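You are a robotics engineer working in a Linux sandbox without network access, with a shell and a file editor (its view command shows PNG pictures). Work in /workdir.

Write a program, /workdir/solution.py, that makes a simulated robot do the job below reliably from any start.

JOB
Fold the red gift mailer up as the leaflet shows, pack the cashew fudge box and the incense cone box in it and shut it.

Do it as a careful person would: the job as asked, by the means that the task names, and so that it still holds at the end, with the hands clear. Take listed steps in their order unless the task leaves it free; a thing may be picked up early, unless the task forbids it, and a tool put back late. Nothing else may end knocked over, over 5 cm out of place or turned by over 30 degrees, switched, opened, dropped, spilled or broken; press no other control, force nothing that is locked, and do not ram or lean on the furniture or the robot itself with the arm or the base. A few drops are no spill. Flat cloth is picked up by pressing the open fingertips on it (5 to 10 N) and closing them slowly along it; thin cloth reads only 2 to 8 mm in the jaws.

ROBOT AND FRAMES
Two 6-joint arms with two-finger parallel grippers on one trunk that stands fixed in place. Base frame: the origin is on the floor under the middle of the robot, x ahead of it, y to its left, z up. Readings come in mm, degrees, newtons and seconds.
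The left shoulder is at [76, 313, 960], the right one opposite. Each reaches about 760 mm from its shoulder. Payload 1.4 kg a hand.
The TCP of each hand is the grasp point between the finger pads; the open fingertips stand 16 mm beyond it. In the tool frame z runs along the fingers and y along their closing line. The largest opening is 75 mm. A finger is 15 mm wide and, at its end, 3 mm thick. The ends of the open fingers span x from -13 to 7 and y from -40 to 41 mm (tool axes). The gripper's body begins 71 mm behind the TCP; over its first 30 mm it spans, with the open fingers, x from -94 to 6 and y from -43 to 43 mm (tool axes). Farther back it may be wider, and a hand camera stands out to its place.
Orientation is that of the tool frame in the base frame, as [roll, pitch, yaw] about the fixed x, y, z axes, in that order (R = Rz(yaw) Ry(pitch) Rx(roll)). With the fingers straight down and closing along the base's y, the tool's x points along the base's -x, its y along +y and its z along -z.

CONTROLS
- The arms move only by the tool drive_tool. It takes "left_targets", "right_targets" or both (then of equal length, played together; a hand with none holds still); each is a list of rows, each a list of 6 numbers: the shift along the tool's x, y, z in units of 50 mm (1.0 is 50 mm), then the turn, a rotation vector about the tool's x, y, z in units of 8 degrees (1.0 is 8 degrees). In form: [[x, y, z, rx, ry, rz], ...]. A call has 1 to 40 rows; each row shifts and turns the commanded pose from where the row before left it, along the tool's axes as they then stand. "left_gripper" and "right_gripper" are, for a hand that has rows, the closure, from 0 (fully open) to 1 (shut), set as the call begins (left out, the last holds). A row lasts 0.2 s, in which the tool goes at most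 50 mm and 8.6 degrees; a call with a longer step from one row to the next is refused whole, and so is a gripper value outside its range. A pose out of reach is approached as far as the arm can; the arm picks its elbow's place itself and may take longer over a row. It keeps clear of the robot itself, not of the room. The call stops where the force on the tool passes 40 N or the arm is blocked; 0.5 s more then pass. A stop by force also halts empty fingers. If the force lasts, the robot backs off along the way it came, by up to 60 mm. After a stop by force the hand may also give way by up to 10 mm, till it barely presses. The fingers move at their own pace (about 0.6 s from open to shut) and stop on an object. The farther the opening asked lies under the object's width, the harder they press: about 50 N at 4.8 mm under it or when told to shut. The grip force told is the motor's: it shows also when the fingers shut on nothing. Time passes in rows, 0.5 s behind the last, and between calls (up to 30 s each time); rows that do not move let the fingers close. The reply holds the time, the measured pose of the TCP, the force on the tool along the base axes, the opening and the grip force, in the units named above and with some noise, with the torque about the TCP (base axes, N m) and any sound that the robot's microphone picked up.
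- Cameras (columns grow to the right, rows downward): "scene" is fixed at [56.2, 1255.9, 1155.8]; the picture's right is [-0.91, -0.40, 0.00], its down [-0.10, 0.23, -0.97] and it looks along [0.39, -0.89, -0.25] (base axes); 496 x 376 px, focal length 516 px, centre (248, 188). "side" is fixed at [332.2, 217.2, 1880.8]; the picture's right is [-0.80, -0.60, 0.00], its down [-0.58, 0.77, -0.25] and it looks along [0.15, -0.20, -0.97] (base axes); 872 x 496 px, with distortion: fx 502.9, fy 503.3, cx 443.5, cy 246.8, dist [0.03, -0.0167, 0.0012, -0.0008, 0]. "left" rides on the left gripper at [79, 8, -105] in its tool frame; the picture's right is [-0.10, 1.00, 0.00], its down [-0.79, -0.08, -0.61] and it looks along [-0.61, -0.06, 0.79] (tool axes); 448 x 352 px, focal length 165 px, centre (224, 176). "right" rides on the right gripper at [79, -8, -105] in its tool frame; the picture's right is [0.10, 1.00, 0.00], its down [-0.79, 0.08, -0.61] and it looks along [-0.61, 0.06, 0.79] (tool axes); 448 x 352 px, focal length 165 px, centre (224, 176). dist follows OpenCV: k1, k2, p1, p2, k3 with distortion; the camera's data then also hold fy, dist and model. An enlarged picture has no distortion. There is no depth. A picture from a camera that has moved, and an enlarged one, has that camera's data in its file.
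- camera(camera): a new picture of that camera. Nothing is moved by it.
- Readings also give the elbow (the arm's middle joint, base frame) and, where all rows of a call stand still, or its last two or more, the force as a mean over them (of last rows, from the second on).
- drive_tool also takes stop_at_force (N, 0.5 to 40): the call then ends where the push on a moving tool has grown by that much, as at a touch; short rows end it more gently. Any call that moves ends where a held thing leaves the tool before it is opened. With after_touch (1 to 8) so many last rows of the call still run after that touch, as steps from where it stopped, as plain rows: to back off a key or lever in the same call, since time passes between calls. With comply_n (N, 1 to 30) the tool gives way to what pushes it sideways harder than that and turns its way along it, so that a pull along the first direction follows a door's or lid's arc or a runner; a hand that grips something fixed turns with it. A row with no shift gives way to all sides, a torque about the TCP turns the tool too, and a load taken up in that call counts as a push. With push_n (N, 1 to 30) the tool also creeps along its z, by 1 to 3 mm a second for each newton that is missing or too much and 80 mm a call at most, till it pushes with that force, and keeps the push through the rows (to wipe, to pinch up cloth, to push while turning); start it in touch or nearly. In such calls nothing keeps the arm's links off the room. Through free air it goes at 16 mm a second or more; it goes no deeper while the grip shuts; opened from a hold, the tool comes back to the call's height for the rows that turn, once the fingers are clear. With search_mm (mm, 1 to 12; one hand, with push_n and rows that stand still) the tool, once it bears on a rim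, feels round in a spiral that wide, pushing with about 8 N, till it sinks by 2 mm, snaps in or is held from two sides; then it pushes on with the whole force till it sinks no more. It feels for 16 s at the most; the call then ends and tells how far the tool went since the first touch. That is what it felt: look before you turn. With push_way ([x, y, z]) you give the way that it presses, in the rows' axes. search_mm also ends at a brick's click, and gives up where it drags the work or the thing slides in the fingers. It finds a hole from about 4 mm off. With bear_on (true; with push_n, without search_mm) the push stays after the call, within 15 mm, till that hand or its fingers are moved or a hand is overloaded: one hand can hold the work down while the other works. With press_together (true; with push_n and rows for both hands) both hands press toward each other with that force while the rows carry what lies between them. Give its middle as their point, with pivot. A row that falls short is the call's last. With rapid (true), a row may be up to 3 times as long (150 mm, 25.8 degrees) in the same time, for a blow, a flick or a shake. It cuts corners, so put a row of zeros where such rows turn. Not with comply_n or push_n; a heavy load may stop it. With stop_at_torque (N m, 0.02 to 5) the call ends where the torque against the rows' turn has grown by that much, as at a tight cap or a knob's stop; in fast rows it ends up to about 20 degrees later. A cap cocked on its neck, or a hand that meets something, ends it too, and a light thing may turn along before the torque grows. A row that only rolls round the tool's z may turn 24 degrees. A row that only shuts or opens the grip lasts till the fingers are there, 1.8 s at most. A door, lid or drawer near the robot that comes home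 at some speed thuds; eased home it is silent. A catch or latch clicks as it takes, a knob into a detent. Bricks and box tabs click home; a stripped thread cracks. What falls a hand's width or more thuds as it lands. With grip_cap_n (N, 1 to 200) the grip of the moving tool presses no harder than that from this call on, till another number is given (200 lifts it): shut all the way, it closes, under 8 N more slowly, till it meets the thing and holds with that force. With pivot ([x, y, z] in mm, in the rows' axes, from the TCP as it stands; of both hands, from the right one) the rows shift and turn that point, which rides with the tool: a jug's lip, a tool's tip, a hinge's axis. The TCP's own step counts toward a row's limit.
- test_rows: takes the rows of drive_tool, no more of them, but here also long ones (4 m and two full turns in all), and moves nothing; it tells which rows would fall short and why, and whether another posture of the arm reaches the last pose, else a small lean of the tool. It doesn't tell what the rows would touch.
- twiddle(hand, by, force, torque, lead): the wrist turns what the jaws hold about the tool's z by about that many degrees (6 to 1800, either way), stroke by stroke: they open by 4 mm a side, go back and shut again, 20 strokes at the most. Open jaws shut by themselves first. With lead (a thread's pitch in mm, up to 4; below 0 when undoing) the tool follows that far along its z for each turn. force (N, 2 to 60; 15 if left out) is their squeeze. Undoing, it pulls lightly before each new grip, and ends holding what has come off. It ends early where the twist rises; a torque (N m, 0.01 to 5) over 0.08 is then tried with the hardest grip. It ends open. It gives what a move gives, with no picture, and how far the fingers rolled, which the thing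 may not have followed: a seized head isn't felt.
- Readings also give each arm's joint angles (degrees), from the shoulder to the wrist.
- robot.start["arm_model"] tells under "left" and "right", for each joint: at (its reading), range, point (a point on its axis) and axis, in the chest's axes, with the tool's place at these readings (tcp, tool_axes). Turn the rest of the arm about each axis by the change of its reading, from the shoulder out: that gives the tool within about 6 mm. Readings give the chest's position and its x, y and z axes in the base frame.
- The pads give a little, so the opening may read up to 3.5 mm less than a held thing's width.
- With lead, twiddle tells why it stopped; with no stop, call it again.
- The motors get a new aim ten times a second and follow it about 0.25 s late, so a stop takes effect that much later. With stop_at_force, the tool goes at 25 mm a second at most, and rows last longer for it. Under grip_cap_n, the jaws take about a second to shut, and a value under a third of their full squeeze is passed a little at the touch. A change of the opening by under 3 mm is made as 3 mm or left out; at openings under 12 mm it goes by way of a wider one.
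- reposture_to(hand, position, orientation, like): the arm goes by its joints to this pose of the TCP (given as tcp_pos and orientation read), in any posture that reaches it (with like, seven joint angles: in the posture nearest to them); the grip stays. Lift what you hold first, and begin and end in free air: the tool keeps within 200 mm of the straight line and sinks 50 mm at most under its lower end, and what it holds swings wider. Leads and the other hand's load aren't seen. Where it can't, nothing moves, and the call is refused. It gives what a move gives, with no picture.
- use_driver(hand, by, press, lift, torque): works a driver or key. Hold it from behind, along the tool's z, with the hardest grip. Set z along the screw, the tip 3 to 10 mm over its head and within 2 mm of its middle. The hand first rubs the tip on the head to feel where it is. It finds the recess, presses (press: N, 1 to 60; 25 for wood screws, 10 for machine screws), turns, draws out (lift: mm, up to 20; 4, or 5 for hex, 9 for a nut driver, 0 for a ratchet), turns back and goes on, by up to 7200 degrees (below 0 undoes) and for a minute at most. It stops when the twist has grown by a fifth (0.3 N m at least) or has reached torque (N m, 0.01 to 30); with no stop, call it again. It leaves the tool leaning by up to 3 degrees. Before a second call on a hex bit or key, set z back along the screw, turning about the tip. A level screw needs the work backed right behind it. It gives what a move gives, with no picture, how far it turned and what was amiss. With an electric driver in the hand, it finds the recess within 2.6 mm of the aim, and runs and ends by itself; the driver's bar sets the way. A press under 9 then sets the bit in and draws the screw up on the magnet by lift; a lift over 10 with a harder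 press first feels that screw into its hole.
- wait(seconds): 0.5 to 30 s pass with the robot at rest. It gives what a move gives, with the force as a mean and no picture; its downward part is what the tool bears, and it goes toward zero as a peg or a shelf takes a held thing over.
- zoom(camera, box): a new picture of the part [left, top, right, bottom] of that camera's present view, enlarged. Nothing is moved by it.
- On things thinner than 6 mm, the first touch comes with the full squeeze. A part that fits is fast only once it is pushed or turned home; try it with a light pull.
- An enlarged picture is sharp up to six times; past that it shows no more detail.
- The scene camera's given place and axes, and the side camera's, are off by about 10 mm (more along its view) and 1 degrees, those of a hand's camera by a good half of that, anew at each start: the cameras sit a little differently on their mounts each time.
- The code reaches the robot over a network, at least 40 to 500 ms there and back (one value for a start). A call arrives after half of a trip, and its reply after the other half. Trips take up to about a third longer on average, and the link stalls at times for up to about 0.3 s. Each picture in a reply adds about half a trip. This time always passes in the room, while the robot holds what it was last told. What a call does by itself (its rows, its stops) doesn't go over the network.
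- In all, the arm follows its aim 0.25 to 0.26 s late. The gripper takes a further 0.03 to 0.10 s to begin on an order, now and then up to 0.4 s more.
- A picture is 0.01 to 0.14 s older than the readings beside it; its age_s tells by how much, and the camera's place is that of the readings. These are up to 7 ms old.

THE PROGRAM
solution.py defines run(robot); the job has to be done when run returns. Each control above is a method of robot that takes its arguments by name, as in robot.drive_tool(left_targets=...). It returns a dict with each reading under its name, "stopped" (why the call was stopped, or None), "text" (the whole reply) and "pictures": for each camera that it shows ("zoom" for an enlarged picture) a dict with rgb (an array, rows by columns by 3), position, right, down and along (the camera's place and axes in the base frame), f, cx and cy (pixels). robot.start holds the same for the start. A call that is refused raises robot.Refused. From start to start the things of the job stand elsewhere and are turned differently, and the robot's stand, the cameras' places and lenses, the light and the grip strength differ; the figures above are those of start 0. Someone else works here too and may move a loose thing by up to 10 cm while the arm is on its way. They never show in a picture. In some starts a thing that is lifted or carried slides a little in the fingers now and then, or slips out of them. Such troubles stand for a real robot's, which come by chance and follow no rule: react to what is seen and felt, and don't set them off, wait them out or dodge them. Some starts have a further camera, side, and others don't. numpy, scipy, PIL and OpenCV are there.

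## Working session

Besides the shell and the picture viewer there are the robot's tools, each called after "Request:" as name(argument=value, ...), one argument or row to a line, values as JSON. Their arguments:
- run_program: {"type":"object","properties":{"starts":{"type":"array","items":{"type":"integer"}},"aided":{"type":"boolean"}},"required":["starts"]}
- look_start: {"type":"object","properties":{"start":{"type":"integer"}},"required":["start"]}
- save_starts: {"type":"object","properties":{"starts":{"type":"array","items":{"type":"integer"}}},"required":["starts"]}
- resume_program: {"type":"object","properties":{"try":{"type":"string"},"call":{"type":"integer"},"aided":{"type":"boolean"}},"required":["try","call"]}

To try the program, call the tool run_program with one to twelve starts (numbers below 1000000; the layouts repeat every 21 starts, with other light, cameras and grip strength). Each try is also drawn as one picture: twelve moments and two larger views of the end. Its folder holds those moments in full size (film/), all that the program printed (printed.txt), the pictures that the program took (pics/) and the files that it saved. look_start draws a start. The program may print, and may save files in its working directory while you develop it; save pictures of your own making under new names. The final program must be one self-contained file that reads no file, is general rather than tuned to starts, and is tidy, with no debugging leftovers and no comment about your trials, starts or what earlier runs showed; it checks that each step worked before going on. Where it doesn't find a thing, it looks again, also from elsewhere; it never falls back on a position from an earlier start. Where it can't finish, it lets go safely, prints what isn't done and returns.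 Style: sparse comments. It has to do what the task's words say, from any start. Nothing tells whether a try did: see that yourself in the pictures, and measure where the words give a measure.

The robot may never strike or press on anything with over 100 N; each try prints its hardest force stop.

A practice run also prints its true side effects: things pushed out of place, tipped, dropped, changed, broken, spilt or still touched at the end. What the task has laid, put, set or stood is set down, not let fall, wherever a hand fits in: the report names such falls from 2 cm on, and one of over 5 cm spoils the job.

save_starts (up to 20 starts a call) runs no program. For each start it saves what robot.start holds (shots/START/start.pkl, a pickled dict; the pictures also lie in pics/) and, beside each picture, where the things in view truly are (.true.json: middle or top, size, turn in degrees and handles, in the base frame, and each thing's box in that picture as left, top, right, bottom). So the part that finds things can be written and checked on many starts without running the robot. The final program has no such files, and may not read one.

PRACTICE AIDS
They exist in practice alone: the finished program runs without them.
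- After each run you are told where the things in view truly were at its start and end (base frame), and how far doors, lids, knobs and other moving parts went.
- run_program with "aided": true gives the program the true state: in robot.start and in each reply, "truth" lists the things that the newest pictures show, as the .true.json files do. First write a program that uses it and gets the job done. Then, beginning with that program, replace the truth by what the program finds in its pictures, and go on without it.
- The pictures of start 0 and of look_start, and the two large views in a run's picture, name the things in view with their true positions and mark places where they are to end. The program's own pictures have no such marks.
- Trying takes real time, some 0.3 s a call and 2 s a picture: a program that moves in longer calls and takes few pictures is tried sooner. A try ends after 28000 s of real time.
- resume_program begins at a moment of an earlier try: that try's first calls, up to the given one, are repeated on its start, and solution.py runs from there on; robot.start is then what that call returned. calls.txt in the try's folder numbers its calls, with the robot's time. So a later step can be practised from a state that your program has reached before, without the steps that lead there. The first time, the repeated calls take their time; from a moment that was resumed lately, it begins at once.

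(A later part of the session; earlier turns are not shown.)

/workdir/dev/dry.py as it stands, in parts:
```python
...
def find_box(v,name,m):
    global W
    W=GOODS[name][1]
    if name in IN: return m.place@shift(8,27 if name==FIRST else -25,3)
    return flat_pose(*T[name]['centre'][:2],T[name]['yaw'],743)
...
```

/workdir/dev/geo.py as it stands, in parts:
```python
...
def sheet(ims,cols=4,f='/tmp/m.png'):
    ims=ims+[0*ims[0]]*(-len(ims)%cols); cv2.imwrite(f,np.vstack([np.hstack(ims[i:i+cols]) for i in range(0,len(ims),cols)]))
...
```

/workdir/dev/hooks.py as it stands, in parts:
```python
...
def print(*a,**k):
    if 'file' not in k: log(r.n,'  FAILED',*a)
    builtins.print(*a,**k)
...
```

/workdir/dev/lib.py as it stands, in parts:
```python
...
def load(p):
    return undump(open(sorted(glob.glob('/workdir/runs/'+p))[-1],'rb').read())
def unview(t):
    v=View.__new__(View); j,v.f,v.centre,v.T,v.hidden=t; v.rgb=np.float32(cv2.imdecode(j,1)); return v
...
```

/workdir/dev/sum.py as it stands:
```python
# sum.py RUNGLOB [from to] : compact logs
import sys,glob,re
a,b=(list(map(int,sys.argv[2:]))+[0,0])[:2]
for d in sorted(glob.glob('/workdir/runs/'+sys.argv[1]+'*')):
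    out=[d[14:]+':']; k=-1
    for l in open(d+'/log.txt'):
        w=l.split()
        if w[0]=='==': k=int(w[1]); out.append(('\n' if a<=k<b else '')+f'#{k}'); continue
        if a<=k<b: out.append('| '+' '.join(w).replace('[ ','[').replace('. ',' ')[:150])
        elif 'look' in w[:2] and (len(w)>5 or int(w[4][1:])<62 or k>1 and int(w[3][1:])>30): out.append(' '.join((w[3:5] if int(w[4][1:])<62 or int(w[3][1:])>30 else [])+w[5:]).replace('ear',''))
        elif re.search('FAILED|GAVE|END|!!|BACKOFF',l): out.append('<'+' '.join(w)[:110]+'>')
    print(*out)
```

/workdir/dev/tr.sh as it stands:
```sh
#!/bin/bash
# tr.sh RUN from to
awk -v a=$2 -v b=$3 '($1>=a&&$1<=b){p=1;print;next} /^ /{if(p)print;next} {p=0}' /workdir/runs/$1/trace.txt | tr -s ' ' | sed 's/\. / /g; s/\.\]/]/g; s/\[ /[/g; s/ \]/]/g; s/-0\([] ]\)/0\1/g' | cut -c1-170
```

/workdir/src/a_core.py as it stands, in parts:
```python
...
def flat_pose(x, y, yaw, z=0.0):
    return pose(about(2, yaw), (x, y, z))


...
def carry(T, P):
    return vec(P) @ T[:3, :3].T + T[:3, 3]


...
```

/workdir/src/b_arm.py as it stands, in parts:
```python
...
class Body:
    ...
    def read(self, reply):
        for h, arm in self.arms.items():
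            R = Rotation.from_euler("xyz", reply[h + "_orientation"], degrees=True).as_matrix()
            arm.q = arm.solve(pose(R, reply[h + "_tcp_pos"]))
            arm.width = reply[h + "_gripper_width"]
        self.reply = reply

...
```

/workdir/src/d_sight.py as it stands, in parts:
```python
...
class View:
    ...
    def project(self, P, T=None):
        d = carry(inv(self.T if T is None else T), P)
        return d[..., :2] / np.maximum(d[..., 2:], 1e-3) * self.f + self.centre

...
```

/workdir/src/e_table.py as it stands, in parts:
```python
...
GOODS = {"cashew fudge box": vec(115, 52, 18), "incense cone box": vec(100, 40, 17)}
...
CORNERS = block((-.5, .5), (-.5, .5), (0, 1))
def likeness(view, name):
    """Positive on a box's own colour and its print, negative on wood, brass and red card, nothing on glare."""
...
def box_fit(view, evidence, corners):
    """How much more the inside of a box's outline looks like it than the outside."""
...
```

```bash
cd /workdir && for s in 111 119 124 125; do python3 dev/sum.py 082_start$s 14 16 | tail -n +2 | sed 's/#16.*//; s/pack the [a-z]* [a-z]* box: //g' | cut -c1-2200; echo; done
```

```text
#14 | 394 box c err -0,-1,-1 | 396 box c err 0,0,1 | 409 look 408,204,-90 d2 q75 | 418 box c err 31,2,-1 in 9,21,0 z12 t0 | 418 FAILED the box does not lie well in the mailer | 418 BACKOFF | 428 look 409,202,-91 d3 q84 | 430 box c err 11,-4,-1 in 7,20,1 z12 t0 | 432 box c err 7,-5,-2 in 7,20,1 z12 t0 
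#15 | 434 box i err -3,-2,0 | 440 look 407,203,-90 d2 q84 | 447 look 374,191,-115 d4 q83 | 452 box i err -3,-2,1 | 467 look 374,192,-115 d1 q78 | 474 box i err -15,13,-2 in 18,-1,-1 z29 t0 

#14 | 384 box c err 5,-4,-1 | 386 box c err -3,9,0 | 396 look 399,198,-91 d1 q80 | 405 box c err -1,-0,-6 in 9,22,1 z12 t0 
#15 | 407 box i err 5,-5,0 | 413 look 399,197,-91 d2 q93 | 420 look 387,167,-119 d8 q84 | 426 box i err -1,7,-1 | 439 look 387,166,-119 d1 q81 | !! 443 ["right hand out of reach, approached as far as the arm can: row 1 (row 1: the arm can't take that pose from this posture; short by 0.0 mm and  | 443 FAILED the box is not in the jaws | 443 BACKOFF | !! 445 ["right hand out of reach, approached as far as the arm can: row 1 (row 1: the arm can't take that pose from this posture; short by 0.0 mm and  | !! 448 ['heard: crack'] | 456 look 215,-56,-122 d288 q0 VIS F:90/83 B:90/84 off410 tilt14 | 456 FAILED the mailer does not look as expected | 456 BACKOFF | 462 look 145,26,-118 d282 q0 VIS F:90/83 B:90/84 off515 tilt14 | 462 FAILED the mailer does not look as expected | GAVE UP 15 | 462 BACKOFF | END 15 462 2966s

#14 | 419 box c err -1,-1,-1 | 421 box c err -4,2,-1 | 435 look 399,203,-92 d1 q69 | 444 box c err -27,1,8 in 13,24,1 z12 t0 | 444 FAILED the box does not lie well in the mailer | 444 BACKOFF | 454 look 400,202,-92 d2 q84 | 456 box c err -560,-348,-77 in 12,22,1 z12 t0 | 458 box c None | 460 box c None | 463 box c err 3,-1,-3 in 12,22,1 z12 t0 | 465 box c err -33,4,-0 in 12,22,1 z12 t0 | 467 box c err 54,193,-42 in 12,22,1 z12 t0 | !! 468 ["right hand out of reach, approached as far as the arm can: row 12 (row 12: the arm would meet the robot's body; short by 8.0 mm and 2.0 degre | 468 FAILED an arm falls short | 468 BACKOFF | 480 look 287,235,-100 d134 q78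 | 483 box c None | 486 box c None | 486 box c err 38,-2,-2 in 13,35,1 z12 t0 | 488 box c err -5,6,0 in 13,35,1 z12 t0 
#15 | 490 box i err 5,6,2 | !! 492 ["right hand out of reach, approached as far as the arm can: row 25 (row 25: the arm would meet the robot's body; short by 13.0 mm and 1.0 degr | 492 FAILED an arm falls short | 492 BACKOFF | 504 look 288,236,-100 d0 q79 | 507 box i err 4,5,0 | !! 509 ["right hand out of reach, approached as far as the arm can: row 25 (row 25: the arm would meet the robot's body; short by 13.0 mm and 1.0 degr | 509 FAILED an arm falls short | 509 BACKOFF | 521 look 288,235,-100 d1 q79 | 524 box i err -7,3,-2 | !! 526 ["right hand out of reach, approached as far as the arm can: row 25 (row 25: the arm would meet the robot's body; short by 11.0 mm and 1.0 degr | 526 FAILED an arm falls short | GAVE UP 15 | 526 BACKOFF | END 15 534 2667s

#14 | 380 box c err -4,0,2 | 382 box c err -0,1,1 | 394 look 401,201,-91 d1 q73 | 403 box c err 54,-3,-6 in 10,20,1 z12 t0 | 403 FAILED the box does not lie well in the mailer | 403 BACKOFF | 413 look 402,201,-91 d1 q88 | 415 box c None | 418 box c err 6,1,-2 in 10,19,1 z12 t0 | 420 box c err 51,-5,-3 in 10,19,1 z12 t0 | 422 box c None | 425 box c None | 428 box c err -1,1,-2 in 11,22,2 z12 t0 | 430 box c err 51,-3,-0 in 11,22,2 z12 t0 | 432 box c err 20,6,41 in 11,22,2 z12 t0 | 434 box c err -650,220,-21 in -28,25,7 z12 t0 | 434 FAILED a place is beyond the right arm's reach | 434 BACKOFF | !! 439 ['stopped in row 21 (right hand): the arm was blocked; the commanded pose is now the measured one'] | 445 look 399,248,-85 d59 q85 | 449 box c err -38,-31,51 in 12,21,0 z12 t0 | 451 box c err 48,-5,2 in 12,21,0 z12 t0 | 453 box c None | 455 box c err 5,12,38 in 20,35,8 z12 t0 | 457 box c err 30,8,24 in 20,35,8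 z12 t0 | 459 box c None | 461 box c None | 464 box c err -3,-14,2 in 22,58,18 z12 t0 | 466 box c err 2,6,-3 in 22,58,18 z12 t0 | 468 box c None | 470 box c None | 473 box c err -1,-13,2 in 21,68,20 z12 t0 | 475 box c err -0,4,5 in 21,68,20 z12 t0 | 477 box c None | 479 box c None | 482 box c err -2,-9,2 in 19,80,21 z12 t0 | 484 box c err 0,4,1 in 19,80,21 z12 t0 | 484 FAILED a place is beyond the right arm's reach | GAVE UP 14 | 484 BACKOFF | END 14 490 2530s
```

```bash
cd /workdir && grep -h '!!' runs/082_start119/log.txt runs/082_start114/log.txt | grep -v click | cut -c1-330; dev/tr.sh 082_start119 438 450 | cut -d' ' -f1,3-; dev/tr.sh 082_start114 479 485| cut -d' ' -f1,3-; echo; dev/tr.sh 082_start116 150 175 | cut -d' ' -f1,3-; python3 dev/sum.py 082_start116 4 6 | cut -c1-700
```

```text
  !! 443 ["right hand out of reach, approached as far as the arm can: row 1 (row 1: the arm can't take that pose from this posture; short by 0.0 mm and 5.0 degrees)"]
  !! 445 ["right hand out of reach, approached as far as the arm can: row 1 (row 1: the arm can't take that pose from this posture; short by 0.0 mm and 4.0 degrees)"]
  !! 448 ['heard: crack']
  !! 483 ["right hand out of reach, approached as far as the arm can: row 1 (row 1: the arm can't take that pose from this posture; short by 0.0 mm and 4.0 degrees)"]
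440 pack r [4 -29 20] [3 -30 22] [0 0 0] [-1 0 -1] 38.9 12.8
441 pack r [4 -29 20] [3 -29 20] [0 0 0] [-1 0 -1] 38.9 12.9
442 pack r [4 -29 12] [6 -30 13] [0 0 -3] [-1 0 -4] 38.8 12.7
444 back_off r [4 -30 16] [5 -31 8] [0 0 0] [10 1 9] 45.4 0.0
445 back_off r [4 -30 16] [3 -33 12] [0 0 0] [10 1 7] 57.5 0.0
446 back_off r [19 -27 42] [32 -30 15] [0 0 0] [19 2 11] 58.0 0.0
447 back_off r [33 -24 88] [69 -27 39] [0 0 0] [20 3 18] 58.1 0.0
449 park r [469 120 284] [503 118 209] [0 0 0] [1 -11 7] 70.0 0.0
479 pack r [4 -29 20] [9 -30 16] [0 0 0] [1 0 1] 39.0 11.5
480 pack r [4 -29 20] [7 -30 16] [0 0 0] [0 0 0] 39.0 11.4
481 pack r [4 -29 20] [6 -29 18] [0 0 0] [0 0 0] 39.0 11.8
482 pack r [4 -29 12] [8 -32 12] [0 0 -3] [0 0 -3] 39.0 11.4
483 pack r [4 -29 12] [7 -33 14] [0 0 -3] [0 0 -3] 46.0 0.0
484 pack r [34 -42 102] [46 -44 100] [0 0 0] [12 1 18] 46.0 0.1
485 travel r [35 -72 120] [44 -74 125] [0 0 0] [9 1 5] 74.9 0.1

150 back_off r [-18 -146 73] [-18 -146 73] [0 0 0] [0 0 0] 0.0 38.9
151 back_off r [-18 -146 73] [-18 -146 73] [0 0 0] [0 0 0] 13.9 0.0
152 back_off r [-19 -167 94] [-17 -166 95] [0 0 0] [0 -1 1] 13.9 0.1
153 back_off r [-19 -188 135] [-20 -187 134] [0 0 0] [0 -1 1] 13.9 0.1
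154 park r [-106 -489 294] [-106 -488 294] [0 0 0] [0 0 -1] 74.7 0.1
160 travel r [-25 -146 72] [-24 -146 72] [0 0 0] [0 0 0] 0.0 36.0
161 travel l [-62 12 75] [-64 11 74] [0 0 0] [0 0 0] 0.0 34.5
166 press_on l [-62 12 4] [-70 7 4] [0 -2 -20] [0 -2 -21] 0.0 33.9
167 raise_front r [-25 -119 11] [-25 -121 9] [0 0 0] [0 1 0] 0.0 35.9
168 raise_front r [-25 -111 10] [-23 -117 8] [0 0 0] [0 3 -1] 0.0 36.4
169 crank r [-25 -104 24] [-21 -101 34] [0 2.1 4] [-1 1 3] 0.0 36.3
170 crank r [-25 -95 36] [-20 -99 33] [0 2.2 2.1] [0 4 1] 0.0 36.2
171 crank r [-25 -83 45] [-22 -89 39] [0 3.4 1.7] [0 6 2] 0.0 36.1
172 back_off r [-22 -89 39] [-20 -98 24] [0 0 0] [-1 0 1] 0.0 35.7
173 back_off r [-22 -89 39] [-21 -101 19] [0 0 0] [-1 -1 1] 13.9 0.0
174 back_off r [-29 -114 54] [-30 -119 44] [0 0 0] [0 0 1] 13.9 0.1
175 back_off r [-35 -139 89] [-36 -139 87] [0 0 0] [0 -1 1] 13.9 0.0
082_start116: #0 #1 #2 F=18 #3 B=23 
#4 | 115 look 434,177,-6 d2 q86 | 119 read 104/58.3 [-0.9 2.8] | 120 read 119/56.3 [-1.2 3.9] | 121 read 131/55.1 [-1.6 5.4] | 125 read 143/54.1 [-6.1 17.4] | 126 read 148/53.7 [-5.9 23.6] | 127 read 156/52.5 [-3.1 28.9] | 128 read 165/52.5 [1.8 31.7] | 135 look 434,176,-5 d1 q79 B=97 earBL=-40 earBR=-40 
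#5 | 142 look 428,175,-5 d6 q77 | !! 143 ['stopped in row 4 (left hand): the force on the tool passed its limit at 42 N (the readings are from after the stop); the commanded pose is no | 143 FAILED stand the front wall up: an arm stopped in row 4 (left hand): the force on the tool passed its limit at 42 N (the readings are from after t | 143 BACKOFF | 159 look 407,454,-4 d283 q79 F=17 earFL=-0 earFR=0 VIS tuck:0/-24 | 165 look 405,454,-4 d2 q83 VIS tuck:0/-24 | 169 read 39/51.4 [1 3.] | 170 read 40/49.3 [-2.9 3.4] | 171 read 53/46.5 [-2 5.4] | 171 FAILED stand the front wall up: a place is beyond the right arm's reach | 171 BACKOFF | 185 look 409,453,-4 d4 q80 F=27 earFL=-0 earFR=-0 VIS tuck
```

```bash
cd /workdir && cat > /tmp/v.py <<'E'
exec(open('/workdir/dev/lib.py').read())
ims=[]
for p in ['082_start111/box_0418*','082_start125/box_0403*','082_start124/box_0444*','082_start124/box_0456*','082_start124/box_0467*','082_start125/box_0434*']:
    d=load(p); v=unview(d['views'][0]); t=d['true']; J=load(p[:12]+'/ck_14_*')
    T=flat_pose(*(t['centre'][:2]+J.off),t['yaw'],J.table.z+3); C=carry(T,CORNERS*GOODS[d['name']])
    F=find_box(v,d['name'],d['mailer']); e=likeness(v,d['name'])
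    print(p,box_fit(v,e,C),box_fit(v,e,carry(F,CORNERS*GOODS[d['name']])),F[:2,3])
    im=np.uint8(np.clip(v.rgb[...,::-1]*1.3,0,255)); 
    cv2.drawContours(im,cv2.findContours(np.uint8(e>0),cv2.RETR_LIST,1)[0],-1,(0,255,0),1); cv2.drawContours(im,cv2.findContours(v.hidden,cv2.RETR_LIST,1)[0],-1,(255,128,0),1)
    for X,col in ((T,(255,255,255)),(F,(0,255,255))): cv2.polylines(im,[np.int32(cv2.convexHull(np.float32(v.project(carry(X,CORNERS*GOODS[d['name']])))))],True,col)
    ims.append(cv2.resize(im,(400,314)))
sheet(ims,3)
E
python3 /tmp/v.py
```

```text
082_start111/box_0418* 0.29847717285156244 0.4003037105907093 [424.7 158. ]
082_start125/box_0403* 0.1824844715207122 0.4171349540833504 [418. 137.]
082_start124/box_0444* 0.2626533508300781 0.4218292236328125 [420.7 153.5]Traceback (most recent call last):
  File "/tmp/v.py", line 7, in <module>
    print(p,box_fit(v,e,C),box_fit(v,e,carry(F,CORNERS*GOODS[d['name']])),F[:2,3])
                                       ~~~~~^^^^^^^^^^^^^^^^^^^^^^^^^^^^
  File "/workdir/src/a_core.py", line 102, in carry
    return vec(P) @ T[:3, :3].T + T[:3, 3]
                    ~^^^^^^^^
TypeError: 'NoneType' object is not subscriptable
```

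View /tmp/m.png

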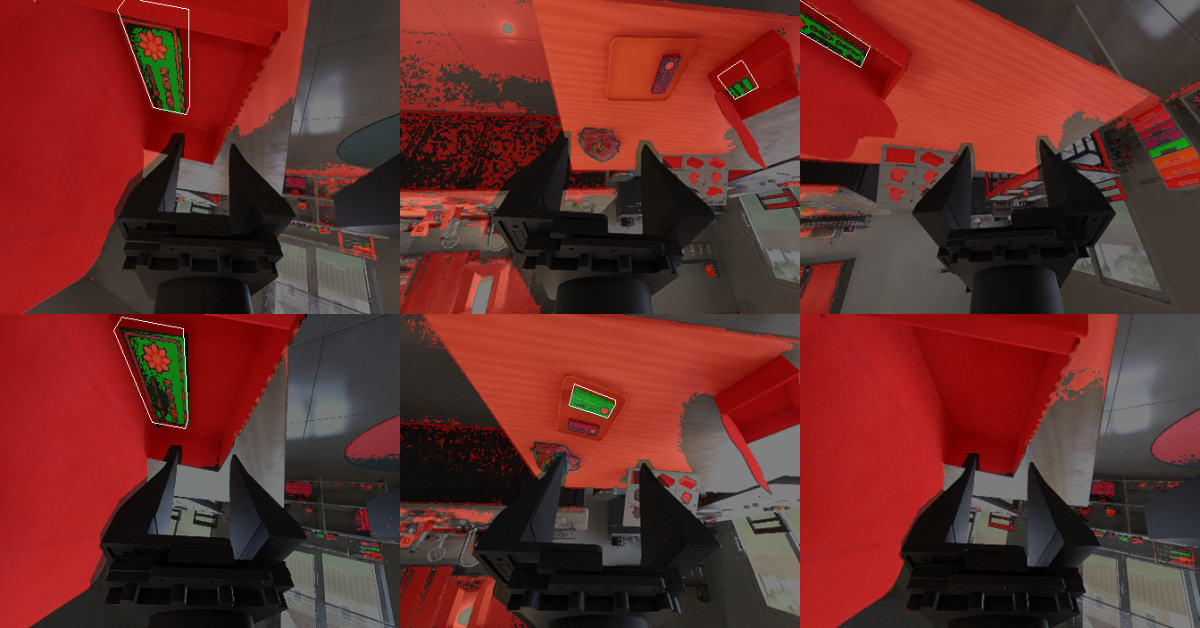

